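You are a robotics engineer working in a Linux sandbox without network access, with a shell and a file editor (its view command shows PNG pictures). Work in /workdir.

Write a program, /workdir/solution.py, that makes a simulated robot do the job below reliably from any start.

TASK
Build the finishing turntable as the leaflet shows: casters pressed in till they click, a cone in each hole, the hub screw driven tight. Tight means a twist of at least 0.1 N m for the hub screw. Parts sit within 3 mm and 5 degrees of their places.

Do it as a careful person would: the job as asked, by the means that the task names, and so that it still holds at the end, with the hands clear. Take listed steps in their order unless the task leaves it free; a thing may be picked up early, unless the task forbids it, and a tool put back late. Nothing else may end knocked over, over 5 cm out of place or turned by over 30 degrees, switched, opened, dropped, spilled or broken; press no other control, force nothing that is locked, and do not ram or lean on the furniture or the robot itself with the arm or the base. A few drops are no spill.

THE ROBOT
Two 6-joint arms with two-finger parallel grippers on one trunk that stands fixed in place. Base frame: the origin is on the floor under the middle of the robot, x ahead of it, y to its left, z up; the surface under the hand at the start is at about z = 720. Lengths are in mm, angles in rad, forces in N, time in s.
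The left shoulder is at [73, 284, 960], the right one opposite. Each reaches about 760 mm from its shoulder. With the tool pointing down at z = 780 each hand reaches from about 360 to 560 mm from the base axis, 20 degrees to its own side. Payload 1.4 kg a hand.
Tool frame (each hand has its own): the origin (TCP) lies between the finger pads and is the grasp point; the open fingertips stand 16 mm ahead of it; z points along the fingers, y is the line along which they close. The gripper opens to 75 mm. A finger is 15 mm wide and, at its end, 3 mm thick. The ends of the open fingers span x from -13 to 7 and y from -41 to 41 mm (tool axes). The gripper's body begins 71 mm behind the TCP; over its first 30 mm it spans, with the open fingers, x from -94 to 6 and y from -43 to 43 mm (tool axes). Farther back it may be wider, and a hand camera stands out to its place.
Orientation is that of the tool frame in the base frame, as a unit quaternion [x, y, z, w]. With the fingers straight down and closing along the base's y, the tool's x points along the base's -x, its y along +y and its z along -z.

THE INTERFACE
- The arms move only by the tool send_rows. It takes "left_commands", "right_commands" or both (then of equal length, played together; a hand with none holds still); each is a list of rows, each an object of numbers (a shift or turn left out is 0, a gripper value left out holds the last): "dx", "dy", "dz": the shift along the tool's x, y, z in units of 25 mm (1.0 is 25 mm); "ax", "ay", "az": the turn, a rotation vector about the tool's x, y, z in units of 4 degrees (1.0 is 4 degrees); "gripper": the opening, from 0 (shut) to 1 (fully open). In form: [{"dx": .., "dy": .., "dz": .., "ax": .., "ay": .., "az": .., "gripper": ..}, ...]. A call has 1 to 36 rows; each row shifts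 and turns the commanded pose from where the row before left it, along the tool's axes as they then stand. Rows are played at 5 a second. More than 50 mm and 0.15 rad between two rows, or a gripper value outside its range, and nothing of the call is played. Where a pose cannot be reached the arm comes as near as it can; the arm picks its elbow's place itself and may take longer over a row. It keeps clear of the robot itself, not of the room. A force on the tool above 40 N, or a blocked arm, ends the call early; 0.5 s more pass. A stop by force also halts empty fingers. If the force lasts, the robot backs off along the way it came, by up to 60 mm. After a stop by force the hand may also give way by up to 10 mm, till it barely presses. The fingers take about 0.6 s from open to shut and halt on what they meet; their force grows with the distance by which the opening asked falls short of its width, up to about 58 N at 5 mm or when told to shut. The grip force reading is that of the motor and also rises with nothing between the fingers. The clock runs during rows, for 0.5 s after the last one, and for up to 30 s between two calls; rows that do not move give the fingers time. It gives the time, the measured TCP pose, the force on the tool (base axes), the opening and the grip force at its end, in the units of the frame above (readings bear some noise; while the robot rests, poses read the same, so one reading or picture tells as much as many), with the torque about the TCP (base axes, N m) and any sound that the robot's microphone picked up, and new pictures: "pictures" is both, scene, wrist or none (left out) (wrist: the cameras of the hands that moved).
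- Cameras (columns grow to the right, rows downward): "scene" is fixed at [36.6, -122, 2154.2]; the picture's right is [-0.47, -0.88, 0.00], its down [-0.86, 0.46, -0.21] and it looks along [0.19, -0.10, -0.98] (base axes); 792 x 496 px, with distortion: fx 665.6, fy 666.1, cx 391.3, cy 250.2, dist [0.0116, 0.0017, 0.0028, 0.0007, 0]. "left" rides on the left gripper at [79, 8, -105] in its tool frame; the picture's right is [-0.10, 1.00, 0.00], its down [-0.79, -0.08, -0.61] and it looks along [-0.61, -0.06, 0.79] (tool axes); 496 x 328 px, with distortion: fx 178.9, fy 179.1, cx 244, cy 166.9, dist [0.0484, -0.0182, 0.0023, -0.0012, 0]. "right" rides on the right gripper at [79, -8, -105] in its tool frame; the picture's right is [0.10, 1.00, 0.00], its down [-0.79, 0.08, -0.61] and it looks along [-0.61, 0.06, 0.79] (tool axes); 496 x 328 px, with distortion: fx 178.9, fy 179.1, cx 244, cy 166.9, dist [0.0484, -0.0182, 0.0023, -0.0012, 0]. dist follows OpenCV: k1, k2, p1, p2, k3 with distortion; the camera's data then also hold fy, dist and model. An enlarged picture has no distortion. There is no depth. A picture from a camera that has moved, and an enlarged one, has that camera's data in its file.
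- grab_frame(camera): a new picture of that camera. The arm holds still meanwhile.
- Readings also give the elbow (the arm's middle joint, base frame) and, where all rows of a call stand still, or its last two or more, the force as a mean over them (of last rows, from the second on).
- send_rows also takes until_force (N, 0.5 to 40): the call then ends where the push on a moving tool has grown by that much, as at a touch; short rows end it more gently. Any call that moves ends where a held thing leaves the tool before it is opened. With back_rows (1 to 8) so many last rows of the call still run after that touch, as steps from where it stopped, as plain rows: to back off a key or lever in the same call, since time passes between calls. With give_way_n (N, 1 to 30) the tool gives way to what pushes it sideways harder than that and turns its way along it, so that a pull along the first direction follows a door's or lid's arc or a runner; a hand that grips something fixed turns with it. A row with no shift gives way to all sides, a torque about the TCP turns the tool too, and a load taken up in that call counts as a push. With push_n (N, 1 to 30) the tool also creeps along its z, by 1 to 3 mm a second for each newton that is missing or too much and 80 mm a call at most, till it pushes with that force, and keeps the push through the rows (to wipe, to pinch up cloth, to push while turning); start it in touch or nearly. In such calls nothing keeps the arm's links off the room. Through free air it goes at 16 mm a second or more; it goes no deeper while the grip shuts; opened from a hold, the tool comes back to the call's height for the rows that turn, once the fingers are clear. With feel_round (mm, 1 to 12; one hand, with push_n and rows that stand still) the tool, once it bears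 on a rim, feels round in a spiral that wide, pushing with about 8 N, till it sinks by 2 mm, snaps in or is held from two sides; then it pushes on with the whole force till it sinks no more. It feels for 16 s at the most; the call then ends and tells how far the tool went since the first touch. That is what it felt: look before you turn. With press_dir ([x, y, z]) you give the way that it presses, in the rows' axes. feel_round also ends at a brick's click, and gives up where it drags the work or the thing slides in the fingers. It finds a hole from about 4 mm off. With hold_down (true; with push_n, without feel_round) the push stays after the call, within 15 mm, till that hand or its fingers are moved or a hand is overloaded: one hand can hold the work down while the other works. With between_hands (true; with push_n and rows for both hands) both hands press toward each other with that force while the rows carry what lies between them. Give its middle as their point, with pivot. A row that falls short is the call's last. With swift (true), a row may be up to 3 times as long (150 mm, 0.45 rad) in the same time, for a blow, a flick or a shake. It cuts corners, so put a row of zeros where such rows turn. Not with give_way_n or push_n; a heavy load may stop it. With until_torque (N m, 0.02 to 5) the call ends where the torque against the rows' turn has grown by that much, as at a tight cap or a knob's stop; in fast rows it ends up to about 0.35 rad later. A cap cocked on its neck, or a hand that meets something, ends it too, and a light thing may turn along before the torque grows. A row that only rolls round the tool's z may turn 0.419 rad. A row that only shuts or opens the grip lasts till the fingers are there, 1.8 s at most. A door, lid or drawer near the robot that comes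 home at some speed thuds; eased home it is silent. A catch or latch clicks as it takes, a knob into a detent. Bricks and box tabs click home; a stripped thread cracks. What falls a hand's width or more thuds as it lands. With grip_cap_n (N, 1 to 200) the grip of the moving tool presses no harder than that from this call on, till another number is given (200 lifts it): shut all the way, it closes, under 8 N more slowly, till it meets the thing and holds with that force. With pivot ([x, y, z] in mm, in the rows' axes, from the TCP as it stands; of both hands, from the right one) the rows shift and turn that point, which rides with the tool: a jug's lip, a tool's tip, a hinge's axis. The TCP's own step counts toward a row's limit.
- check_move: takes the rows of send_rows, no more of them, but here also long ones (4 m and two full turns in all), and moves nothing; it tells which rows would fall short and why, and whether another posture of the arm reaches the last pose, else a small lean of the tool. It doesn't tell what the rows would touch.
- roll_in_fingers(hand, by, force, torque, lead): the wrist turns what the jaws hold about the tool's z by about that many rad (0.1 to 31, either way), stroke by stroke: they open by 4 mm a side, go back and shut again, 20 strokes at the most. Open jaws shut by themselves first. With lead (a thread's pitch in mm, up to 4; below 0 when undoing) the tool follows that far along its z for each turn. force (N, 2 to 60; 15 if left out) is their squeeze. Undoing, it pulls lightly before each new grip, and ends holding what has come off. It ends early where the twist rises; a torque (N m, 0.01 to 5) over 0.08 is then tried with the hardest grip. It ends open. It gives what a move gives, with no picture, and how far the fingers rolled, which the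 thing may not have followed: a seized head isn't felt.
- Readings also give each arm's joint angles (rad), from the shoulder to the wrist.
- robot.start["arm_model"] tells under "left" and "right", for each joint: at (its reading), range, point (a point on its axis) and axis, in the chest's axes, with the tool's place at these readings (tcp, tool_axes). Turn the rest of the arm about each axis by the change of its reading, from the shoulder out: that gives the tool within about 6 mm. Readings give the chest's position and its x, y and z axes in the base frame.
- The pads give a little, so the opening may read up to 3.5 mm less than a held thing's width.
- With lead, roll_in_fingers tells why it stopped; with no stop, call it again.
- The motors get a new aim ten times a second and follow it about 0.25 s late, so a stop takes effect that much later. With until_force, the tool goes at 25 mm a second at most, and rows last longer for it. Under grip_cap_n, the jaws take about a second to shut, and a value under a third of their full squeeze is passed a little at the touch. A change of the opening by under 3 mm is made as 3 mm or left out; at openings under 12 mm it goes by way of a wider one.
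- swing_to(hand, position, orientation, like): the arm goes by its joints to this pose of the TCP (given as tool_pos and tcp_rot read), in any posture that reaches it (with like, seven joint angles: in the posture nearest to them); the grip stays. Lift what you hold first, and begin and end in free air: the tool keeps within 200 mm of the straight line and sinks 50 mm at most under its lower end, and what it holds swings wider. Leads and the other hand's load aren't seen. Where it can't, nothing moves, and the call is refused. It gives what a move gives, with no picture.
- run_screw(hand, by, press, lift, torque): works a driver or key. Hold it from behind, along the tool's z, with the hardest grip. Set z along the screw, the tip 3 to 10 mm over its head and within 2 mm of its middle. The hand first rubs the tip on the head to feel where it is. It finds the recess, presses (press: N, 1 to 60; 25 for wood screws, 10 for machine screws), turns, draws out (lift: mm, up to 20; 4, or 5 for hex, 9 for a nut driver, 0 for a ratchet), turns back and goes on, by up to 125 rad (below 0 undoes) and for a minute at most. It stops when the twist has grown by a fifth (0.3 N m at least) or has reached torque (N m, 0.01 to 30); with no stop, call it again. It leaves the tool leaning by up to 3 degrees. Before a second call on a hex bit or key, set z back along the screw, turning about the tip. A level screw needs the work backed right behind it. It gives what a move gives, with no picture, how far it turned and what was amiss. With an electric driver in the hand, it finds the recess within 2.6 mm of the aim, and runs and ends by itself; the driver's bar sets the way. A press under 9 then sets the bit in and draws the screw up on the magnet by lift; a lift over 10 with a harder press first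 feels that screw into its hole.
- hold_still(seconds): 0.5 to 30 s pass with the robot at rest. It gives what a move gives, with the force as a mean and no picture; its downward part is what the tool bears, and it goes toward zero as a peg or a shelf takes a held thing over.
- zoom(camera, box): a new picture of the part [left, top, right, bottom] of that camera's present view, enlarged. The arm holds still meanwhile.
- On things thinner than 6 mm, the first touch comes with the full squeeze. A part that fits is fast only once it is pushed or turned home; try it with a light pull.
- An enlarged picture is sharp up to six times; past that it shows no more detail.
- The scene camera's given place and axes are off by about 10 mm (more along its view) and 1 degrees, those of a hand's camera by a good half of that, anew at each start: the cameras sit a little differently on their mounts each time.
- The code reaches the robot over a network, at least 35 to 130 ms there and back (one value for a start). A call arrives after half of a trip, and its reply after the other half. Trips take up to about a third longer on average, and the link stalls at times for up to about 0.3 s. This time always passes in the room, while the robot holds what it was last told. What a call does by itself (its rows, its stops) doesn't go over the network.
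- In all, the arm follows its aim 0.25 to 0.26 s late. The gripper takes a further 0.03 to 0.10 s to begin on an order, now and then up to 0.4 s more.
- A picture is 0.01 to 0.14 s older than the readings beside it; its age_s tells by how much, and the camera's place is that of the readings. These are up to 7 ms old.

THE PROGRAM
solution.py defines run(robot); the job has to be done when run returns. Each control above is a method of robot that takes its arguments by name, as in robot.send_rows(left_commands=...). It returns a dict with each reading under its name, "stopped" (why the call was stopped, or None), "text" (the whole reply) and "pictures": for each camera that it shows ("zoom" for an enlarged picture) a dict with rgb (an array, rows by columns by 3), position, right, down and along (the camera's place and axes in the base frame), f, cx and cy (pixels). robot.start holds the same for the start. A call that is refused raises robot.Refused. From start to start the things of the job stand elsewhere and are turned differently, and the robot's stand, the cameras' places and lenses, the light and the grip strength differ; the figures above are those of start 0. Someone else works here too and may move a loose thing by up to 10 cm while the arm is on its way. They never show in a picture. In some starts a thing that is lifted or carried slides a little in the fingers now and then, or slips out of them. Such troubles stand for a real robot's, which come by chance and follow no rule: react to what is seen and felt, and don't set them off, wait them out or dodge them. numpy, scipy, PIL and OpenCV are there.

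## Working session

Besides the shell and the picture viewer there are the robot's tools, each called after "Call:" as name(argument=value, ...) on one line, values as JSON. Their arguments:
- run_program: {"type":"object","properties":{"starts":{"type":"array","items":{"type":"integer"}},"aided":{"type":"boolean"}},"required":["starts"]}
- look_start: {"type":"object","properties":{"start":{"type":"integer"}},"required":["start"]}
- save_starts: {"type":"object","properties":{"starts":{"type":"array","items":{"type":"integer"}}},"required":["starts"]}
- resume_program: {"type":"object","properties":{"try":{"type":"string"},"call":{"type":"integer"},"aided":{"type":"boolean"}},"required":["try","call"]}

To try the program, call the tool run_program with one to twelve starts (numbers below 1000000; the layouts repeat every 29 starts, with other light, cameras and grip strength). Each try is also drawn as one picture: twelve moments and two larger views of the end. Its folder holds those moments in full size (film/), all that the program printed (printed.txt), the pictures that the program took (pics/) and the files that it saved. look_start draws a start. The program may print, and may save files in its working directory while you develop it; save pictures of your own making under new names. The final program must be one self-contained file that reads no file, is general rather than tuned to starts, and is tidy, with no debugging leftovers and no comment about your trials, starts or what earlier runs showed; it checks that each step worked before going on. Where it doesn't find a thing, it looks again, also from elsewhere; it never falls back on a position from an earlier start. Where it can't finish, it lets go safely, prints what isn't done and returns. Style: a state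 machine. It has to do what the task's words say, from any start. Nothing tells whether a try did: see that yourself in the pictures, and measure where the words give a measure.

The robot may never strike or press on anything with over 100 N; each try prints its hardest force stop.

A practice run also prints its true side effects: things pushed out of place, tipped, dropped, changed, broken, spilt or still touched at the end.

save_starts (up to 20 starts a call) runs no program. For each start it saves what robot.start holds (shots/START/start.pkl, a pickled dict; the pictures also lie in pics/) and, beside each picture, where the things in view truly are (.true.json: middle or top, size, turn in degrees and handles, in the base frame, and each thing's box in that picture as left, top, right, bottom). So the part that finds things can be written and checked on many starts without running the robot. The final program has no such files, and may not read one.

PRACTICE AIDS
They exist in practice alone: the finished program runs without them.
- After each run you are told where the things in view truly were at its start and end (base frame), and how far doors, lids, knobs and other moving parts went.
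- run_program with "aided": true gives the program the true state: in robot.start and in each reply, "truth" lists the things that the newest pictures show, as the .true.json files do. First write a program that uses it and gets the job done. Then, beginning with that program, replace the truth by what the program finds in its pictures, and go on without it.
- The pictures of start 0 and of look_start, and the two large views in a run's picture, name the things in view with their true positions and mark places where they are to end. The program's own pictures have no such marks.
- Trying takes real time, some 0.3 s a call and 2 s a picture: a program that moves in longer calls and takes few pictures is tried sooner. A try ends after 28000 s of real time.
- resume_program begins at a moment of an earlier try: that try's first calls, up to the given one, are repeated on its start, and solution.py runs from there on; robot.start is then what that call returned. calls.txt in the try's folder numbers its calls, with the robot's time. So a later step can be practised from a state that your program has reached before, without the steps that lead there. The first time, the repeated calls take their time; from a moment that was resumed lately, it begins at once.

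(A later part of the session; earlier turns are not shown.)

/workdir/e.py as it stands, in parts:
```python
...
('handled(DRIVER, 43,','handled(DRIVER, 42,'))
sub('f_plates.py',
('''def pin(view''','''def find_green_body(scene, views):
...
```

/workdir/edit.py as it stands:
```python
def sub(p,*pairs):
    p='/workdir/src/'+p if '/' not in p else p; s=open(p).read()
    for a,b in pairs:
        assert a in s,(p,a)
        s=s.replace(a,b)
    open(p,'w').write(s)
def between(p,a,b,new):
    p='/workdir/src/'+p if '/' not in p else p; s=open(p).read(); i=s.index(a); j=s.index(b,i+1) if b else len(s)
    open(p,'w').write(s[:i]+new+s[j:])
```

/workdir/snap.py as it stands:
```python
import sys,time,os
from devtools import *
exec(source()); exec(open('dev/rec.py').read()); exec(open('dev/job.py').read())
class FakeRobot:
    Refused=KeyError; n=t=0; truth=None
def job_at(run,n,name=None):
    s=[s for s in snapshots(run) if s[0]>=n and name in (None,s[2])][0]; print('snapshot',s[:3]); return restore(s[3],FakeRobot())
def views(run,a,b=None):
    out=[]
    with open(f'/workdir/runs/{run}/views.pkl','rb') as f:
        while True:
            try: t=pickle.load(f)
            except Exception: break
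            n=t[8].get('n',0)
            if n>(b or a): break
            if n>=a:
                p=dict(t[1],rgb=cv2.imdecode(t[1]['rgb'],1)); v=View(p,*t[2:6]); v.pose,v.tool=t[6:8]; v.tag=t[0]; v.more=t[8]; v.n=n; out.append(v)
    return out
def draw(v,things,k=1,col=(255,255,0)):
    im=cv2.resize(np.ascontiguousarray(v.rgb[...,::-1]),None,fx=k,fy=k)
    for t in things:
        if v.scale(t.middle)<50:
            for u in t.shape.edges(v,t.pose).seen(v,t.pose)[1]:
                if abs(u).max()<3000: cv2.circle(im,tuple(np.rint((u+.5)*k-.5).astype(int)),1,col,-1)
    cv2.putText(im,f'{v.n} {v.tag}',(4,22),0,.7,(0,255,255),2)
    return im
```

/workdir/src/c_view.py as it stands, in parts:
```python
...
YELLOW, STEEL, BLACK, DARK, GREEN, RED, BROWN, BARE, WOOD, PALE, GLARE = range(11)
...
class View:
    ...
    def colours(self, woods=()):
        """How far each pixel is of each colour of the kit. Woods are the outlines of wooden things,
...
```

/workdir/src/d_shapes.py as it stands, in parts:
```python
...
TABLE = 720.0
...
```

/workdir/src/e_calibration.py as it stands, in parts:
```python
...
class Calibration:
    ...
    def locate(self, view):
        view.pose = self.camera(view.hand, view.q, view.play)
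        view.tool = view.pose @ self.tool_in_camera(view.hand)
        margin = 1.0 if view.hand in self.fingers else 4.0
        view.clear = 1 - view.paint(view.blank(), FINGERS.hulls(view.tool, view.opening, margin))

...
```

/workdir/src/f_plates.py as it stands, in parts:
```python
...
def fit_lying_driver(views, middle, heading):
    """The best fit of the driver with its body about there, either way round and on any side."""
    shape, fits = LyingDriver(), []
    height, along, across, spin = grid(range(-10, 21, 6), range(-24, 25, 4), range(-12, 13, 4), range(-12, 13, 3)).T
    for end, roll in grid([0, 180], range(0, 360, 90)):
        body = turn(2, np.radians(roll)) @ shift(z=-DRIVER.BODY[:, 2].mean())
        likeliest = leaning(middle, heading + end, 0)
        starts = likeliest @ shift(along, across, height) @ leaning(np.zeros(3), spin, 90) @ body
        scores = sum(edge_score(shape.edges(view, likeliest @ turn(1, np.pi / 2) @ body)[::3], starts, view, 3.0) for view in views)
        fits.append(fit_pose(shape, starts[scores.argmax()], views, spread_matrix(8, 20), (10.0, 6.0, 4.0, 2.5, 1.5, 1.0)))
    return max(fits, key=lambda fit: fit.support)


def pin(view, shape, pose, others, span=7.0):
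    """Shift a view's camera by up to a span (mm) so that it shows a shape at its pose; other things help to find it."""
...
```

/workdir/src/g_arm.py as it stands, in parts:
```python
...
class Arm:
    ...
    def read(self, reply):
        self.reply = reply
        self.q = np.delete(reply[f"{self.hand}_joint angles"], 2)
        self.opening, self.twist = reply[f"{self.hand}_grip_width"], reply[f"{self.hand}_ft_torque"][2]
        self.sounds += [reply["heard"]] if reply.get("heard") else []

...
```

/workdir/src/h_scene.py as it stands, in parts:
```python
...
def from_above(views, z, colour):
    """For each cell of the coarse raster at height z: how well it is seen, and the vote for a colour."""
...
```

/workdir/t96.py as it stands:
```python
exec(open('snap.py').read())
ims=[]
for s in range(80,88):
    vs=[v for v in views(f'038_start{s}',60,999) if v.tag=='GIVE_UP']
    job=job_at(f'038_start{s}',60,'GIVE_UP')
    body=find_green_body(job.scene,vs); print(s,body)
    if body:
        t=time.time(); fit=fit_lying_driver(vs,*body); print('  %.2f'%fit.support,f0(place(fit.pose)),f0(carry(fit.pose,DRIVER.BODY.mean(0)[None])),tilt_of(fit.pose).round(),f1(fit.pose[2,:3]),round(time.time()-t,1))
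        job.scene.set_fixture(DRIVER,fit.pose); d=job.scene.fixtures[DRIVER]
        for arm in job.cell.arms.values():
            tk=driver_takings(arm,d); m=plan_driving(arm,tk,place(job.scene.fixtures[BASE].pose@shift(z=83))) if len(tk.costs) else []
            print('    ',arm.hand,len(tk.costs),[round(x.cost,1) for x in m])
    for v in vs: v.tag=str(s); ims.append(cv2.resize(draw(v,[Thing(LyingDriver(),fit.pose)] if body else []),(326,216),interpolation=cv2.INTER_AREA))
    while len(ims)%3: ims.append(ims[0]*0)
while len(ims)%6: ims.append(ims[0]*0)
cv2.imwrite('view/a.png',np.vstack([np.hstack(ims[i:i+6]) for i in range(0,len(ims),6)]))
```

View /workdir/view/a.png

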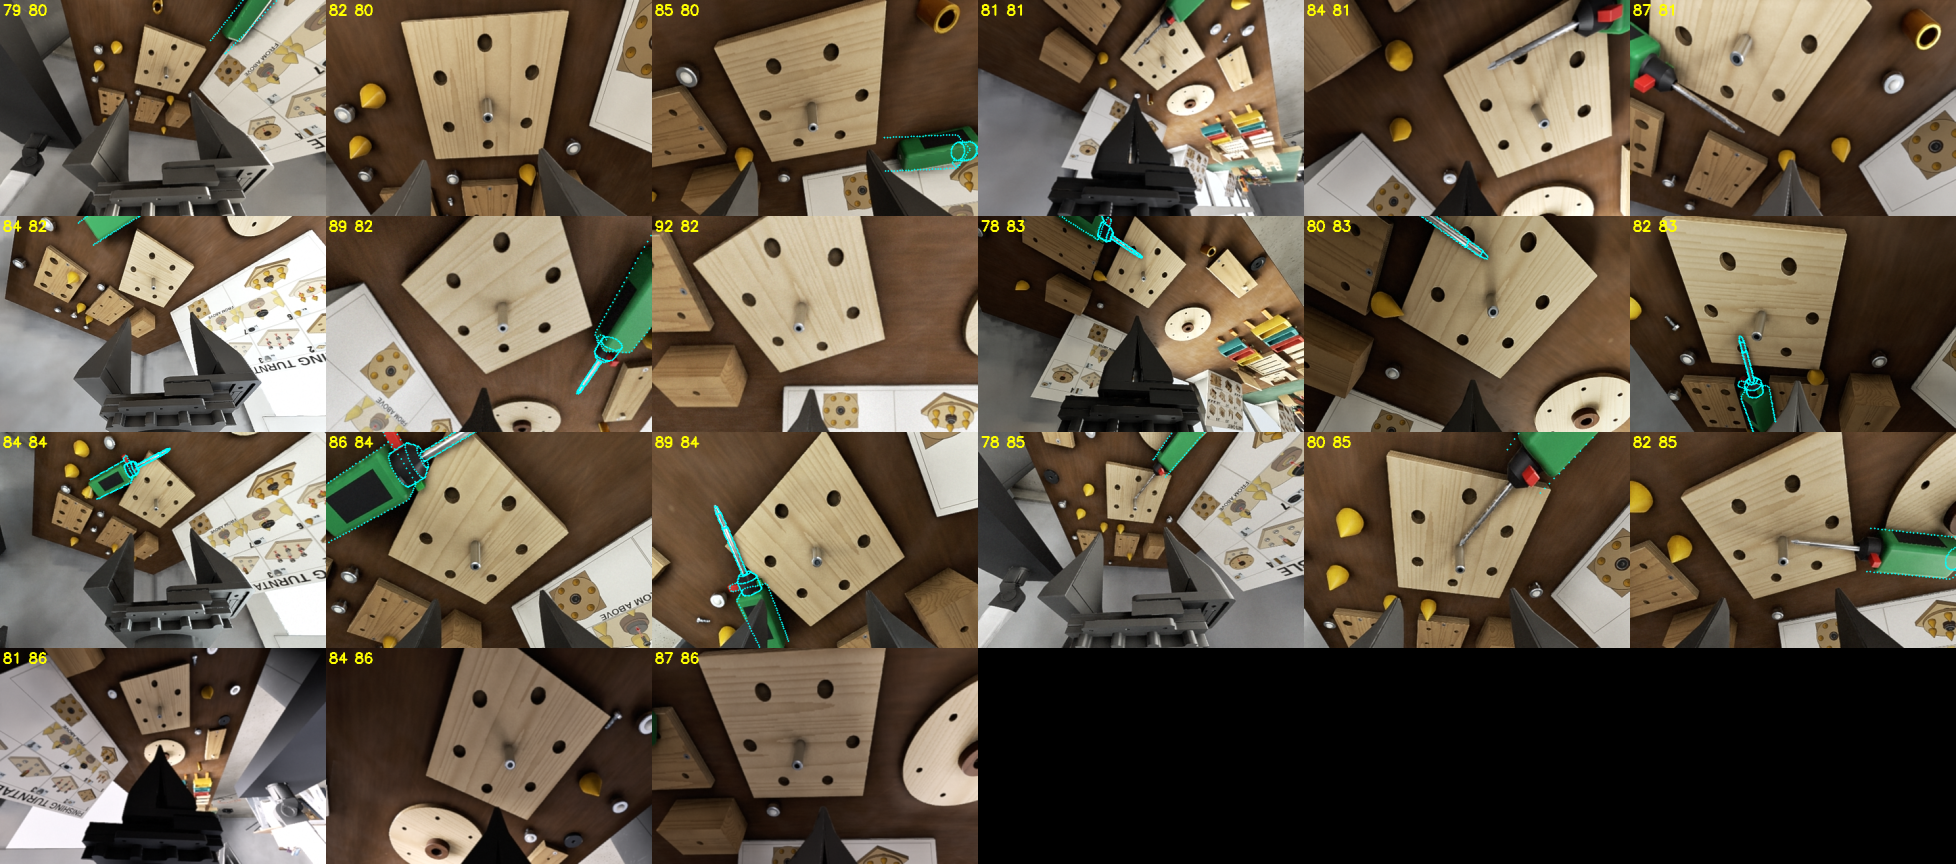

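```bash
cd /workdir; python - <<'EOF'
from edit import *
sub('f_plates.py',('''    return max(fits, key=lambda fit: fit.support)


def pin''','''    return max(fits, key=lambda fit: fit.support ** 2 * fit.count)


def pin'''))
EOF
python t96.py 2>&1 | grep -v snapshot; python build.py dev/job.py dev/drop.py dev/short.py; echo 039 > batch
```

```text
80 (array([591.9 , 265.39, 750.  ]), np.float64(86.31434894337097))
  0.27 (622 98 735) (594 274 744) 87.0 (-1.0 0.1 0.1) 5.4
     left 0 []
     right 0 []
81 None
82 (array([332.94,   3.82, 750.  ]), np.float64(83.18515616535838))
  0.54 (378 162 745) (326 -9 744) 90.0 (1.0 -0.1 -0.0) 4.8
     left 19 [np.float64(8.8)]
     right 0 []
83 (array([ 404.03, -435.08,  750.  ]), np.float64(90.10061071382009))
  0.53 (395 -265 749) (405 -444 751) 90.0 (0.3 1.0 0.0) 4.8
     left 0 []
     right 19 [np.float64(11.4)]
84 (array([375.62,  57.46, 750.  ]), np.float64(64.7867248760664))
  0.55 (443 207 746) (367 45 742) 91.0 (-0.0 1.0 -0.0) 4.9
     left 51 [np.float64(10.7)]
     right 0 []
85 (array([543.04, 164.4 , 750.  ]), np.float64(66.65271117570533))
  0.46 (468 23 755) (549 183 754) 90.0 (-0.0 -1.0 -0.0) 5.0
     left 11 [np.float64(16.2)]
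     right 0 []
86 None
87 None
3465 lines
```

Call:
run_program(starts=[80,81,82,83,84,85,86,87], aided=true)

```text
start 80: the program ran to its end; ended at 215 s after 123 calls; force stops 0; side effects: none; picture: runs/039_start80/film.png
truly, at the start (base frame, mm): turntable base middle [476.0, 87.0, 753.0], turned -90.0 degrees; bronze sleeve middle [408.0, 219.0, 743.0], turned -39.0 degrees; turntable platter middle [452.0, 391.0, 734.0], turned 6.0 degrees; hub washer middle [266.0, 225.0, 742.0], turned 8.0 degrees; painting cone middle [327.0, 100.0, 743.0], turned -114.0 degrees; painting cone middle [280.0, -300.0, 743.0], turned 55.0 degrees; painting cone middle [392.0, -326.0, 743.0], turned -106.0 degrees; painting cone middle [545.0, -42.0, 743.0], turned 38.0 degrees; painting cone middle [605.0, -290.0, 743.0], turned 168.0 degrees; painting cone middle [275.0, 28.0, 743.0], turned -168.0 degrees; ball caster middle [257.0, -32.0, 732.0], turned 113.0 degrees; ball caster middle [411.0, -47.0, 732.0], turned -164.0 degrees; ball caster middle [675.0, -178.0, 732.0], turned -71.0 degrees; ball caster middle [612.0, 7.0, 732.0], turned 101.0 degrees; ball caster middle [278.0, 79.0, 732.0], turned 82.0 degrees; ball caster middle [375.0, -175.0, 732.0], turned 179.0 degrees
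truly, at the end (base frame, mm): turntable base middle [477.0, 88.0, 753.0], turned -89.0 degrees; bronze sleeve middle [408.0, 219.0, 743.0], turned -39.0 degrees; turntable platter middle [452.0, 391.0, 734.0], turned 6.0 degrees; hub washer middle [266.0, 225.0, 742.0], turned 8.0 degrees; painting cone middle [327.0, 100.0, 743.0], turned -114.0 degrees; painting cone middle [280.0, -300.0, 743.0], turned 55.0 degrees; painting cone middle [392.0, -326.0, 743.0], turned -106.0 degrees; painting cone middle [545.0, -42.0, 743.0], turned 38.0 degrees; painting cone middle [605.0, -290.0, 743.0], turned 168.0 degrees; painting cone middle [275.0, 28.0, 743.0], turned -168.0 degrees; ball caster middle [257.0, -32.0, 732.0], turned 113.0 degrees; ball caster middle [411.0, -47.0, 732.0], turned -164.0 degrees; ball caster middle [675.0, -178.0, 732.0], turned -71.0 degrees; ball caster middle [612.0, 7.0, 732.0], turned 101.0 degrees; ball caster middle [278.0, 79.0, 732.0], turned 82.0 degrees; ball caster middle [375.0, -175.0, 732.0], turned 179.0 degrees

start 81: the program ran to its end; ended at 298 s after 155 calls; force stops 0; side effects: none; picture: runs/039_start81/film.png
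truly, at the start (base frame, mm): turntable base middle [425.0, -114.0, 753.0], turned -88.0 degrees; bronze sleeve middle [557.0, -11.0, 743.0], turned 98.0 degrees; turntable platter middle [459.0, 129.0, 734.0], turned -104.0 degrees; hub washer middle [285.0, -181.0, 724.0], turned -36.0 degrees; painting cone middle [551.0, -236.0, 743.0], turned 174.0 degrees; painting cone middle [240.0, -93.0, 743.0], turned -166.0 degrees; painting cone middle [584.0, -519.0, 743.0], turned 94.0 degrees; painting cone middle [216.0, -315.0, 730.0], turned 119.0 degrees; painting cone middle [607.0, -163.0, 743.0], turned 83.0 degrees; painting cone middle [312.0, -447.0, 743.0], turned 134.0 degrees; ball caster middle [233.0, -347.0, 732.0], turned 83.0 degrees; ball caster middle [294.0, -78.0, 732.0], turned 101.0 degrees; ball caster middle [448.0, -504.0, 732.0], turned -4.0 degrees; ball caster middle [585.0, -56.0, 732.0], turned 110.0 degrees; ball caster middle [241.0, -20.0, 732.0], turned -124.0 degrees; ball caster middle [392.0, -433.0, 732.0], turned 113.0 degrees
truly, at the end (base frame, mm): turntable base middle [425.0, -114.0, 753.0], turned -88.0 degrees; bronze sleeve middle [557.0, -11.0, 743.0], turned 98.0 degrees; turntable platter middle [459.0, 129.0, 734.0], turned -104.0 degrees; hub washer middle [285.0, -181.0, 724.0], turned -36.0 degrees; painting cone middle [527.0, -179.0, 730.0], turned 129.0 degrees; painting cone middle [240.0, -93.0, 743.0], turned -166.0 degrees; painting cone middle [584.0, -519.0, 743.0], turned 94.0 degrees; painting cone middle [216.0, -315.0, 730.0], turned 119.0 degrees; painting cone middle [607.0, -163.0, 743.0], turned 83.0 degrees; painting cone middle [312.0, -447.0, 743.0], turned 134.0 degrees; ball caster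 middle [233.0, -347.0, 732.0], turned 83.0 degrees; ball caster middle [294.0, -78.0, 732.0], turned 101.0 degrees; ball caster middle [448.0, -504.0, 732.0], turned -4.0 degrees; ball caster middle [585.0, -56.0, 732.0], turned 110.0 degrees; ball caster middle [241.0, -20.0, 732.0], turned -124.0 degrees; ball caster middle [392.0, -433.0, 732.0], turned 113.0 degrees

start 82: the program ran to its end; ended at 297 s after 174 calls; force stops 0; side effects: none; picture: runs/039_start82/film.png
truly, at the start (base frame, mm): turntable base middle [496.0, -34.0, 753.0], turned -159.0 degrees; bronze sleeve middle [307.0, 318.0, 743.0], turned 1.0 degrees; turntable platter middle [503.0, 271.0, 734.0], turned 137.0 degrees; hub washer middle [236.0, 55.0, 724.0], turned 119.0 degrees; painting cone middle [449.0, -362.0, 743.0], turned 16.0 degrees; painting cone middle [294.0, -51.0, 743.0], turned -27.0 degrees; painting cone middle [293.0, 58.0, 743.0], turned -7.0 degrees; painting cone middle [602.0, -378.0, 743.0], turned 13.0 degrees; painting cone middle [400.0, -321.0, 743.0], turned -93.0 degrees; painting cone middle [336.0, -205.0, 753.0], turned -26.0 degrees; ball caster middle [466.0, -432.0, 732.0], turned -71.0 degrees; ball caster middle [400.0, -392.0, 732.0], turned -15.0 degrees; ball caster middle [254.0, -124.0, 732.0], turned -175.0 degrees; ball caster middle [346.0, -403.0, 732.0], turned -54.0 degrees; ball caster middle [226.0, -281.0, 732.0], turned -20.0 degrees; ball caster middle [406.0, -182.0, 732.0], turned 126.0 degrees
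truly, at the end (base frame, mm): turntable base middle [498.0, -37.0, 753.0], turned -159.0 degrees; bronze sleeve middle [307.0, 318.0, 743.0], turned 1.0 degrees; turntable platter middle [503.0, 271.0, 734.0], turned 137.0 degrees; hub washer middle [236.0, 55.0, 724.0], turned 119.0 degrees; painting cone middle [449.0, -362.0, 743.0], turned 16.0 degrees; painting cone middle [294.0, -51.0, 743.0], turned -27.0 degrees; painting cone middle [293.0, 58.0, 743.0], turned -7.0 degrees; painting cone middle [602.0, -378.0, 743.0], turned 13.0 degrees; painting cone middle [400.0, -321.0, 743.0], turned -93.0 degrees; painting cone middle [336.0, -205.0, 753.0], turned -26.0 degrees; ball caster middle [466.0, -432.0, 732.0], turned -71.0 degrees; ball caster middle [400.0, -392.0, 732.0], turned -15.0 degrees; ball caster middle [254.0, -124.0, 732.0], turned -175.0 degrees; ball caster middle [346.0, -403.0, 732.0], turned -54.0 degrees; ball caster middle [226.0, -281.0, 732.0], turned -20.0 degrees; ball caster middle [406.0, -182.0, 732.0], turned 126.0 degrees

start 83: the program ran to its end; ended at 620 s after 389 calls; force stops 0; side effects: tt cone3 is still touched; picture: runs/039_start83/film.png
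truly, at the start (base frame, mm): turntable base middle [425.0, -241.0, 753.0], turned 179.0 degrees; bronze sleeve middle [289.0, -134.0, 743.0], turned -158.0 degrees; turntable platter middle [500.0, 38.0, 734.0], turned -128.0 degrees; hub washer middle [230.0, 24.0, 724.0], turned 45.0 degrees; painting cone middle [418.0, -615.0, 743.0], turned 113.0 degrees; painting cone middle [347.0, -600.0, 743.0], turned -30.0 degrees; painting cone middle [666.0, -548.0, 743.0], turned -45.0 degrees; painting cone middle [248.0, -245.0, 743.0], turned 15.0 degrees; painting cone middle [384.0, -456.0, 743.0], turned -88.0 degrees; painting cone middle [503.0, -343.0, 739.0], turned 166.0 degrees; ball caster middle [464.0, -619.0, 732.0], turned 9.0 degrees; ball caster middle [232.0, -421.0, 732.0], turned 162.0 degrees; ball caster middle [564.0, -636.0, 732.0], turned -68.0 degrees; ball caster middle [417.0, -565.0, 732.0], turned -84.0 degrees; ball caster middle [599.0, -309.0, 732.0], turned -101.0 degrees; ball caster middle [298.0, -323.0, 732.0], turned -63.0 degrees
truly, at the end (base frame, mm): turntable base middle [428.0, -241.0, 753.0], turned 177.0 degrees; bronze sleeve middle [396.0, -93.0, 729.0], turned 7.0 degrees; turntable platter middle [500.0, 38.0, 734.0], turned -128.0 degrees; hub washer middle [230.0, 24.0, 724.0], turned 45.0 degrees; painting cone middle [418.0, -615.0, 743.0], turned 113.0 degrees; painting cone middle [347.0, -600.0, 743.0], turned -30.0 degrees; painting cone middle [666.0, -548.0, 743.0], turned -45.0 degrees; painting cone middle [61.0, -110.0, 150.0], turned -28.0 degrees; painting cone middle [384.0, -456.0, 743.0], turned -88.0 degrees; painting cone middle [503.0, -345.0, 739.0], turned 165.0 degrees; ball caster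 middle [464.0, -619.0, 732.0], turned 9.0 degrees; ball caster middle [232.0, -421.0, 732.0], turned 162.0 degrees; ball caster middle [564.0, -636.0, 732.0], turned -68.0 degrees; ball caster middle [417.0, -565.0, 732.0], turned -84.0 degrees; ball caster middle [599.0, -309.0, 732.0], turned -101.0 degrees; ball caster middle [298.0, -323.0, 732.0], turned -63.0 degrees

start 84: the program ran to its end; ended at 531 s after 339 calls; force stops 0; side effects: none; picture: runs/039_start84/film.png
truly, at the start (base frame, mm): turntable base middle [496.0, 93.0, 753.0], turned 94.0 degrees; bronze sleeve middle [236.0, 265.0, 743.0], turned 173.0 degrees; turntable platter middle [483.0, 401.0, 734.0], turned 179.0 degrees; hub washer middle [294.0, 259.0, 742.0], turned -88.0 degrees; painting cone middle [352.0, -298.0, 743.0], turned -152.0 degrees; painting cone middle [330.0, -21.0, 730.0], turned 67.0 degrees; painting cone middle [288.0, 75.0, 743.0], turned -44.0 degrees; painting cone middle [506.0, -215.0, 753.0], turned -138.0 degrees; painting cone middle [282.0, 10.0, 743.0], turned 40.0 degrees; painting cone middle [638.0, -261.0, 743.0], turned 64.0 degrees; ball caster middle [507.0, -299.0, 732.0], turned -152.0 degrees; ball caster middle [686.0, -172.0, 732.0], turned 8.0 degrees; ball caster middle [393.0, -172.0, 732.0], turned -75.0 degrees; ball caster middle [332.0, 129.0, 732.0], turned -135.0 degrees; ball caster middle [387.0, -78.0, 732.0], turned 104.0 degrees; ball caster middle [279.0, -53.0, 732.0], turned -156.0 degrees
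truly, at the end (base frame, mm): turntable base middle [497.0, 94.0, 753.0], turned 93.0 degrees; bronze sleeve middle [236.0, 265.0, 743.0], turned 173.0 degrees; turntable platter middle [483.0, 401.0, 734.0], turned 179.0 degrees; hub washer middle [294.0, 259.0, 742.0], turned -88.0 degrees; painting cone middle [352.0, -298.0, 743.0], turned -152.0 degrees; painting cone middle [330.0, -21.0, 730.0], turned 67.0 degrees; painting cone middle [288.0, 75.0, 743.0], turned -44.0 degrees; painting cone middle [506.0, -215.0, 753.0], turned -138.0 degrees; painting cone middle [282.0, 10.0, 743.0], turned 40.0 degrees; painting cone middle [638.0, -261.0, 743.0], turned 64.0 degrees; ball caster middle [507.0, -299.0, 732.0], turned -152.0 degrees; ball caster middle [686.0, -172.0, 732.0], turned 8.0 degrees; ball caster middle [393.0, -172.0, 732.0], turned -75.0 degrees; ball caster middle [332.0, 129.0, 732.0], turned -135.0 degrees; ball caster middle [387.0, -78.0, 732.0], turned 104.0 degrees; ball caster middle [279.0, -53.0, 732.0], turned -156.0 degrees

start 85: the program ran to its end; ended at 276 s after 144 calls; force stops 0; side effects: tt cone1 on the floor; tt cone5 on the floor; picture: runs/039_start85/film.png
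truly, at the start (base frame, mm): turntable base middle [474.0, 10.0, 753.0], turned -89.0 degrees; bronze sleeve middle [279.0, 218.0, 761.0], turned 64.0 degrees; turntable platter middle [518.0, 229.0, 734.0], turned 107.0 degrees; hub washer middle [239.0, 30.0, 724.0], turned 20.0 degrees; painting cone middle [442.0, -127.0, 743.0], turned 155.0 degrees; painting cone middle [298.0, -76.0, 743.0], turned 177.0 degrees; painting cone middle [336.0, 15.0, 743.0], turned 157.0 degrees; painting cone middle [507.0, -315.0, 753.0], turned -179.0 degrees; painting cone middle [376.0, -128.0, 743.0], turned -36.0 degrees; ball caster middle [356.0, 146.0, 732.0], turned 85.0 degrees; ball caster middle [247.0, -49.0, 732.0], turned -83.0 degrees; ball caster middle [249.0, -212.0, 732.0], turned -134.0 degrees; ball caster middle [403.0, -428.0, 732.0], turned 12.0 degrees; ball caster middle [336.0, -397.0, 732.0], turned -6.0 degrees; ball caster middle [622.0, -54.0, 732.0], turned -163.0 degrees; hub screw middle [361.0, 388.0, 724.0], turned 173.0 degrees
truly, at the end (base frame, mm): turntable base middle [474.0, 10.0, 753.0], turned -89.0 degrees; bronze sleeve middle [279.0, 218.0, 761.0], turned 64.0 degrees; turntable platter middle [518.0, 229.0, 734.0], turned 107.0 degrees; hub washer middle [239.0, 30.0, 724.0], turned 20.0 degrees; painting cone middle [442.0, -127.0, 743.0], turned 155.0 degrees; painting cone middle [341.0, -319.0, 10.0], turned -167.0 degrees; painting cone middle [624.0, -292.0, 743.0], turned -169.0 degrees; painting cone middle [320.0, 75.0, 730.0], turned -71.0 degrees; painting cone middle [507.0, -315.0, 753.0], turned -179.0 degrees; painting cone middle [-321.0, -472.0, 10.0], turned -176.0 degrees; ball caster middle [356.0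, 146.0, 732.0], turned 85.0 degrees; ball caster middle [247.0, -49.0, 732.0], turned -83.0 degrees; ball caster middle [249.0, -212.0, 732.0], turned -134.0 degrees; ball caster middle [403.0, -428.0, 732.0], turned 12.0 degrees; ball caster middle [336.0, -397.0, 732.0], turned -6.0 degrees; ball caster middle [622.0, -54.0, 732.0], turned -163.0 degrees

start 86: the program ran to its end; ended at 221 s after 127 calls; force stops 0; side effects: none; picture: runs/039_start86/film.png
truly, at the start (base frame, mm): turntable base middle [467.0, -68.0, 753.0], turned -91.0 degrees; bronze sleeve middle [340.0, 270.0, 743.0], turned 96.0 degrees; turntable platter middle [498.0, 160.0, 734.0], turned 167.0 degrees; hub washer middle [268.0, 32.0, 724.0], turned -120.0 degrees; painting cone middle [463.0, -446.0, 743.0], turned 2.0 degrees; painting cone middle [246.0, -272.0, 743.0], turned 4.0 degrees; painting cone middle [328.0, -404.0, 743.0], turned 139.0 degrees; painting cone middle [380.0, -421.0, 743.0], turned 96.0 degrees; painting cone middle [625.0, -427.0, 743.0], turned -165.0 degrees; painting cone middle [333.0, -77.0, 743.0], turned -82.0 degrees; ball caster middle [353.0, 54.0, 732.0], turned -60.0 degrees; ball caster middle [331.0, -167.0, 732.0], turned 9.0 degrees; ball caster middle [287.0, -176.0, 732.0], turned 47.0 degrees; ball caster middle [274.0, -448.0, 732.0], turned 2.0 degrees; ball caster middle [585.0, -134.0, 732.0], turned 155.0 degrees; ball caster middle [265.0, -68.0, 732.0], turned 54.0 degrees
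truly, at the end (base frame, mm): turntable base middle [467.0, -68.0, 753.0], turned -91.0 degrees; bronze sleeve middle [340.0, 270.0, 743.0], turned 96.0 degrees; turntable platter middle [498.0, 160.0, 734.0], turned 167.0 degrees; hub washer middle [268.0, 32.0, 724.0], turned -120.0 degrees; painting cone middle [463.0, -446.0, 743.0], turned 2.0 degrees; painting cone middle [246.0, -272.0, 743.0], turned 4.0 degrees; painting cone middle [328.0, -404.0, 743.0], turned 139.0 degrees; painting cone middle [380.0, -421.0, 743.0], turned 96.0 degrees; painting cone middle [625.0, -427.0, 743.0], turned -165.0 degrees; painting cone middle [333.0, -77.0, 743.0], turned -82.0 degrees; ball caster middle [353.0, 54.0, 732.0], turned -60.0 degrees; ball caster middle [331.0, -167.0, 732.0], turned 9.0 degrees; ball caster middle [287.0, -176.0, 732.0], turned 47.0 degrees; ball caster middle [274.0, -448.0, 732.0], turned 2.0 degrees; ball caster middle [585.0, -134.0, 732.0], turned 155.0 degrees; ball caster middle [265.0, -68.0, 732.0], turned 54.0 degrees

start 87: the program ran to its end; ended at 286 s after 152 calls; force stops 0; side effects: none; picture: runs/039_start87/film.png
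truly, at the start (base frame, mm): turntable base middle [307.0, -278.0, 753.0], turned -97.0 degrees; bronze sleeve middle [296.0, -105.0, 743.0], turned -159.0 degrees; turntable platter middle [468.0, 76.0, 734.0], turned 76.0 degrees; hub washer middle [234.0, -39.0, 724.0], turned 177.0 degrees; painting cone middle [497.0, -128.0, 743.0], turned -64.0 degrees; painting cone middle [590.0, -493.0, 730.0], turned 121.0 degrees; painting cone middle [595.0, -528.0, 743.0], turned 140.0 degrees; painting cone middle [568.0, -197.0, 743.0], turned 105.0 degrees; painting cone middle [507.0, -596.0, 743.0], turned 40.0 degrees; painting cone middle [340.0, -625.0, 743.0], turned 41.0 degrees; ball caster middle [307.0, -571.0, 732.0], turned -16.0 degrees; ball caster middle [412.0, -153.0, 732.0], turned 96.0 degrees; ball caster middle [458.0, -255.0, 732.0], turned 107.0 degrees; ball caster middle [445.0, -327.0, 732.0], turned 103.0 degrees; ball caster middle [499.0, -281.0, 732.0], turned 5.0 degrees; ball caster middle [227.0, -523.0, 732.0], turned -143.0 degrees
truly, at the end (base frame, mm): turntable base middle [307.0, -278.0, 753.0], turned -97.0 degrees; bronze sleeve middle [296.0, -105.0, 743.0], turned -159.0 degrees; turntable platter middle [468.0, 76.0, 734.0], turned 76.0 degrees; hub washer middle [234.0, -39.0, 724.0], turned 177.0 degrees; painting cone middle [497.0, -128.0, 743.0], turned -64.0 degrees; painting cone middle [590.0, -493.0, 730.0], turned 121.0 degrees; painting cone middle [595.0, -528.0, 743.0], turned 140.0 degrees; painting cone middle [568.0, -197.0, 743.0], turned 105.0 degrees; painting cone middle [507.0, -596.0, 743.0], turned 40.0 degrees; painting cone middle [340.0, -625.0, 743.0], turned 41.0 degrees; ball caster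 middle [307.0, -571.0, 732.0], turned -16.0 degrees; ball caster middle [412.0, -153.0, 732.0], turned 96.0 degrees; ball caster middle [458.0, -255.0, 732.0], turned 107.0 degrees; ball caster middle [445.0, -327.0, 732.0], turned 103.0 degrees; ball caster middle [499.0, -281.0, 732.0], turned 5.0 degrees; ball caster middle [227.0, -523.0, 732.0], turned -143.0 degrees
```

```bash
cd /workdir; for d in runs/039_start*; do echo "$d"; awk '/INJECTED/{p=1} p' $d/out.txt | grep -v "^    steer\|^END [a-z]* [a-z]* (" | cut -c1-170 | head -42; done
```

```text
runs/039_start80
INJECTED driver SEAT_BIT row 10 of 13 (470 99 1044) w 0.0 None
SEAT_BIT: the right arm was stopped: the held thing left the tool
#72 150s cpu91 RECOVER  0
the driver has slipped out of the right hand
#75 152s cpu91 CHOOSE  0
#75 152s cpu91 SEEK_DRIVER  0
    green ('(560 144 750)', '-172')
    lying 0.51 (386 125 763) (563 148 763) t90 (-1.0 0.0 0.0) 3s
#120 206s cpu96 CHOOSE  0
#120 206s cpu96 FETCH_DRIVER  0
no hand can bring the driver to the screw
#120 206s cpu96 GIVE_UP  0
#120 206s cpu96 FINISH  0
Not done: the hub screw isn't tight; the driver isn't back in its block
END t 215 calls 122 cpu 96 mem 281
END wall 9 min
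END hub screw 
END []
runs/039_start81
INJECTED driver SEAT_BIT row 7 of 14 (495 -156 1047) w 0.0 None
SEAT_BIT: the right arm was stopped: the held thing left the tool
#73 160s cpu135 RECOVER  0
the driver has slipped out of the right hand
#76 163s cpu135 CHOOSE  0
#76 163s cpu135 SEEK_DRIVER  0
    green ('(457 -287 750)', '79')
    lying 0.51 (527 -131 759) (461 -297 760) t90 (0.1 -1.0 0.0) 4s
#119 213s cpu140 CHOOSE  0
#119 213s cpu140 FETCH_DRIVER  0
    grip 42.6
#126 233s cpu141 SEAT_BIT  0
#130 245s cpu141 RETURN_DRIVER  0
    pin 0.91
    pin 0.74
    bit 0.73 vs guess (7.2 7.9 -0.1) miss (181.8 -182.7 -13.1) tilt 3.0
    bit on block, miss (6.7 8.1 -3.1) #140
    lowered 0.9 #147
#153 293s cpu142 CHOOSE  0
#153 293s cpu142 FINISH  0
The turntable is built.
END t 298 calls 154 cpu 142 mem 281
END wall 12 min
END hub screw 
END []
runs/039_start82
INJECTED driver SEAT_BIT row 7 of 8 (498 -25 1091) w 0.0 None
SEAT_BIT: the right arm was stopped: the held thing left the tool
#81 169s cpu68 RECOVER  0
the driver has slipped out of the right hand
#84 172s cpu68 CHOOSE  0
#84 172s cpu68 SEEK_DRIVER  0
    green None
#128 227s cpu70 CHOOSE  0
#128 227s cpu70 SEEK_DRIVER  0
    green ('(409 122 750)', '122')
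    lying 0.46 (509 -19 741) (411 131 740) t91 (-1.0 0.1 -0.0) 3s
#172 286s cpu75 CHOOSE  0
#172 286s cpu75 FETCH_DRIVER  0
no hand can bring the driver to the screw
#172 286s cpu75 GIVE_UP  0
#172 286s cpu75 FINISH  0
Not done: the driver isn't back in its block
END t 296 calls 173 cpu 75 mem 281
END wall 10 min
END hub screw 
END []
runs/039_start83
INJECTED driver SEAT_BIT row 8 of 13 (453 -252 1057) w 0.0 thud
    HEARD thud #72
SEAT_BIT: the right arm was stopped: the held thing left the tool
#72 151s cpu101 RECOVER  0
the driver has slipped out of the right hand
#75 154s cpu101 CHOOSE  0
#75 154s cpu101 SEEK_DRIVER  0
    green ('(316 -148 750)', '132')
    lying 0.54 (430 -261 782) (304 -135 758) t97 (0.0 -1.0 -0.1) 3s
#118 206s cpu106 CHOOSE  0
#118 206s cpu106 FETCH_DRIVER  0
FETCH_DRIVER: the fingers shut to 44.2 mm on the driver
#125 221s cpu106 RECOVER  0
#131 228s cpu106 CHOOSE  0
#131 228s cpu106 FETCH_DRIVER  0
FETCH_DRIVER: the fingers shut to 44.5 mm on the driver
#136 236s cpu107 RECOVER  0
#142 243s cpu107 CHOOSE  0
#142 243s cpu107 FETCH_DRIVER  0
FETCH_DRIVER: the fingers shut to 44.5 mm on the driver
#148 252s cpu107 RECOVER  0
#154 260s cpu107 CHOOSE  0
#154 260s cpu107 FETCH_DRIVER  0
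FETCH_DRIVER: the fingers shut to 44.5 mm on the driver
#158 267s cpu108 RECOVER  0
#164 274s cpu108 CHOOSE  0
#164 274s cpu108 FETCH_DRIVER  0
FETCH_DRIVER: the fingers shut to 44.2 mm on the driver
#168 281s cpu108 RECOVER  0
#174 288s cpu108 CHOOSE  0
#174 288s cpu108 FETCH_DRIVER  0
FETCH_DRIVER: the fingers shut to 44.2 mm on the driver
#179 296s cpu109 RECOVER  0
#185 304s cpu109 CHOOSE  0
#185 304s cpu109 FETCH_DRIVER  0
FETCH_DRIVER: the fingers shut to 44.5 mm on the driver
#189 310s cpu109 RECOVER  0
#195 318s cpu109 CHOOSE  0
#195 318s cpu109 FETCH_DRIVER  0
FETCH_DRIVER: the fingers shut to 44.2 mm on the driver
#199 325s cpu109 RECOVER  0
#205 332s cpu110 CHOOSE  0
runs/039_start84
INJECTED driver SEAT_BIT row 6 of 8 (500 103 1062) w 0.0 None
SEAT_BIT: the right arm was stopped: the held thing left the tool
#75 155s cpu75 RECOVER  0
the driver has slipped out of the right hand
#78 158s cpu75 CHOOSE  0
#78 158s cpu75 SEEK_DRIVER  0
    green ('(355 160 750)', '165')
    lying 0.52 (512 113 770) (341 165 753) t96 (0.1 -1.0 -0.1) 3s
#121 213s cpu80 CHOOSE  0
#121 213s cpu80 FETCH_DRIVER  0
FETCH_DRIVER: the fingers shut to 45.4 mm on the driver
#133 243s cpu81 RECOVER  0
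#139 251s cpu81 CHOOSE  0
#139 251s cpu81 FETCH_DRIVER  0
FETCH_DRIVER: the fingers shut to 44.6 mm on the driver
#145 260s cpu81 RECOVER  0
#151 268s cpu81 CHOOSE  0
#151 268s cpu81 FETCH_DRIVER  0
FETCH_DRIVER: the fingers shut to 43.9 mm on the driver
#161 282s cpu82 RECOVER  0
#167 289s cpu82 CHOOSE  0
#167 289s cpu82 FETCH_DRIVER  0
FETCH_DRIVER: the fingers shut to 44.3 mm on the driver
#173 298s cpu82 RECOVER  0
#179 306s cpu82 CHOOSE  0
#179 306s cpu82 FETCH_DRIVER  0
FETCH_DRIVER: the fingers shut to 44.6 mm on the driver
#188 319s cpu83 RECOVER  0
#194 327s cpu83 CHOOSE  0
#194 327s cpu83 FETCH_DRIVER  0
FETCH_DRIVER: the fingers shut to 44.3 mm on the driver
#201 338s cpu83 RECOVER  0
#207 345s cpu84 CHOOSE  0
#207 345s cpu84 FETCH_DRIVER  0
FETCH_DRIVER: the fingers shut to 44.3 mm on the driver
#217 359s cpu84 RECOVER  0
#223 367s cpu84 CHOOSE  0
#223 367s cpu84 FETCH_DRIVER  0
FETCH_DRIVER: the fingers shut to 43.9 mm on the driver
#229 377s cpu85 RECOVER  0
#235 384s cpu85 CHOOSE  0
#235 384s cpu85 FETCH_DRIVER  0
runs/039_start85
INJECTED driver SEAT_BIT row 11 of 14 (481 15 1053) w 0.0 thud, thud, thud
    HEARD thud, thud, thud #69
SEAT_BIT: the right arm was stopped: the held thing left the tool
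#69 149s cpu78 RECOVER  0
the driver has slipped out of the right hand
#72 152s cpu78 CHOOSE  0
#72 152s cpu78 SEEK_DRIVER  0
    green ('(330 -57 750)', '123')
    lying 0.58 (248 88 741) (341 -65 743) t89 (-0.0 -1.0 0.0) 3s
#115 206s cpu83 CHOOSE  0
#115 206s cpu83 FETCH_DRIVER  0
    grip 41.7
#124 231s cpu83 SEAT_BIT  0
#127 243s cpu83 RETURN_DRIVER  0
    lowered 9.0 #136
RETURN_DRIVER: the right arm doesn't reach far enough
#139 265s cpu84 RECOVER  0
#141 267s cpu84 CHOOSE  0
#141 267s cpu84 FINISH  0
The turntable is built.
END t 275 calls 143 cpu 85 mem 281
END wall 10 min
END []
runs/039_start86
INJECTED driver SEAT_BIT row 8 of 8 (470 -59 1081) w 0.0 None
SEAT_BIT: the right arm was stopped: the held thing left the tool
#77 158s cpu80 RECOVER  0
the driver has slipped out of the right hand
#80 161s cpu80 CHOOSE  0
#80 161s cpu80 SEEK_DRIVER  0
    green None
#124 213s cpu83 CHOOSE  0
#124 213s cpu83 FINISH  0
The turntable is built.
END t 221 calls 126 cpu 83 mem 281
END wall 9 min
END hub screw 
END []
runs/039_start87
INJECTED driver FETCH_DRIVER row 8 of 15 (605 -406 1002) w 0.0 None
FETCH_DRIVER: the right arm was stopped: the held thing left the tool
#69 150s cpu148 RECOVER  0
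the driver has slipped out of the right hand
#72 154s cpu148 CHOOSE  0
#72 154s cpu148 SEEK_DRIVER  0
    green ('(708 -426 750)', '165')
    lying 0.12 (582 -343 737) (742 -423 735) t91 (1.0 0.0 -0.0) 5s
#115 207s cpu156 CHOOSE  0
#115 207s cpu156 FETCH_DRIVER  0
    grip 41.8
#127 237s cpu157 SEAT_BIT  0
#130 245s cpu157 RETURN_DRIVER  0
    lowered 3.6 #146
#150 281s cpu157 CHOOSE  0
#150 281s cpu157 FINISH  0
The turntable is built.
END t 286 calls 151 cpu 157 mem 281
END wall 12 min
END hub screw 
END []
```

```bash
cd /workdir; cat > t97.py <<'EOF'
exec(open('snap.py').read())
ims=[];maps=[]
for s,a,b in ((86,80,124),(82,84,128),(87,72,115)):
    vs=[v for v in views(f'039_start{s}',a,b) if v.tag=='SEEK_DRIVER']
    job=job_at(f'039_start{s}',a,'SEEK_DRIVER')
    for v in vs: job.cell.calibration.locate(v)
    seen,g=from_above(vs[:-2],TABLE+35,GREEN)
    m=np.dstack([job.scene.crowded*120,g*255,np.minimum(seen*100,255)*.4]).astype(np.uint8)[::-1,::-1]
    maps.append(cv2.resize(m,(652,326),interpolation=cv2.INTER_NEAREST))
    best=sorted(vs[:-2],key=lambda v:-v.colours()[...,GREEN].sum())[:2]
    ims.append(np.vstack([np.hstack([cv2.resize(draw(v,[]),(326,216),interpolation=cv2.INTER_AREA) for v in p]) for p in (best,vs[-2:])]))
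    print(s,g.max(),(g>.5).sum(),(g>.3).sum(),[int(v.colours()[...,GREEN].sum()) for v in vs])
cv2.imwrite('view/a.png',np.vstack([np.hstack(maps),np.hstack(ims)]))
EOF
python t97.py
```

```text
snapshot (80, 161.0, 'SEEK_DRIVER')
86 0.4646256890708829 0 283 [0, 47, 576, 18, 0, 0, 12426, 0, 1858, 7, 0, 62, 0, 0, 0, 3266, 0, 0, 0, 30963, 419, 3056, 0, 0, 1744, 23265]
snapshot (84, 171.6, 'SEEK_DRIVER')
82 0.6681442260742188 14 151 [0, 790, 0, 0, 0, 0, 17016, 0, 212, 0, 0, 25, 0, 0, 0, 234, 0, 0, 0, 24592, 0, 12, 0, 0, 6867, 0]
snapshot (72, 153.6, 'SEEK_DRIVER')
87 1.0 860 872 [179, 0, 0, 79, 0, 0, 0, 0, 0, 84, 0, 60, 0, 0, 0, 0, 5442, 0, 11435, 0, 0, 21, 0, 0, 7035, 4284]
```

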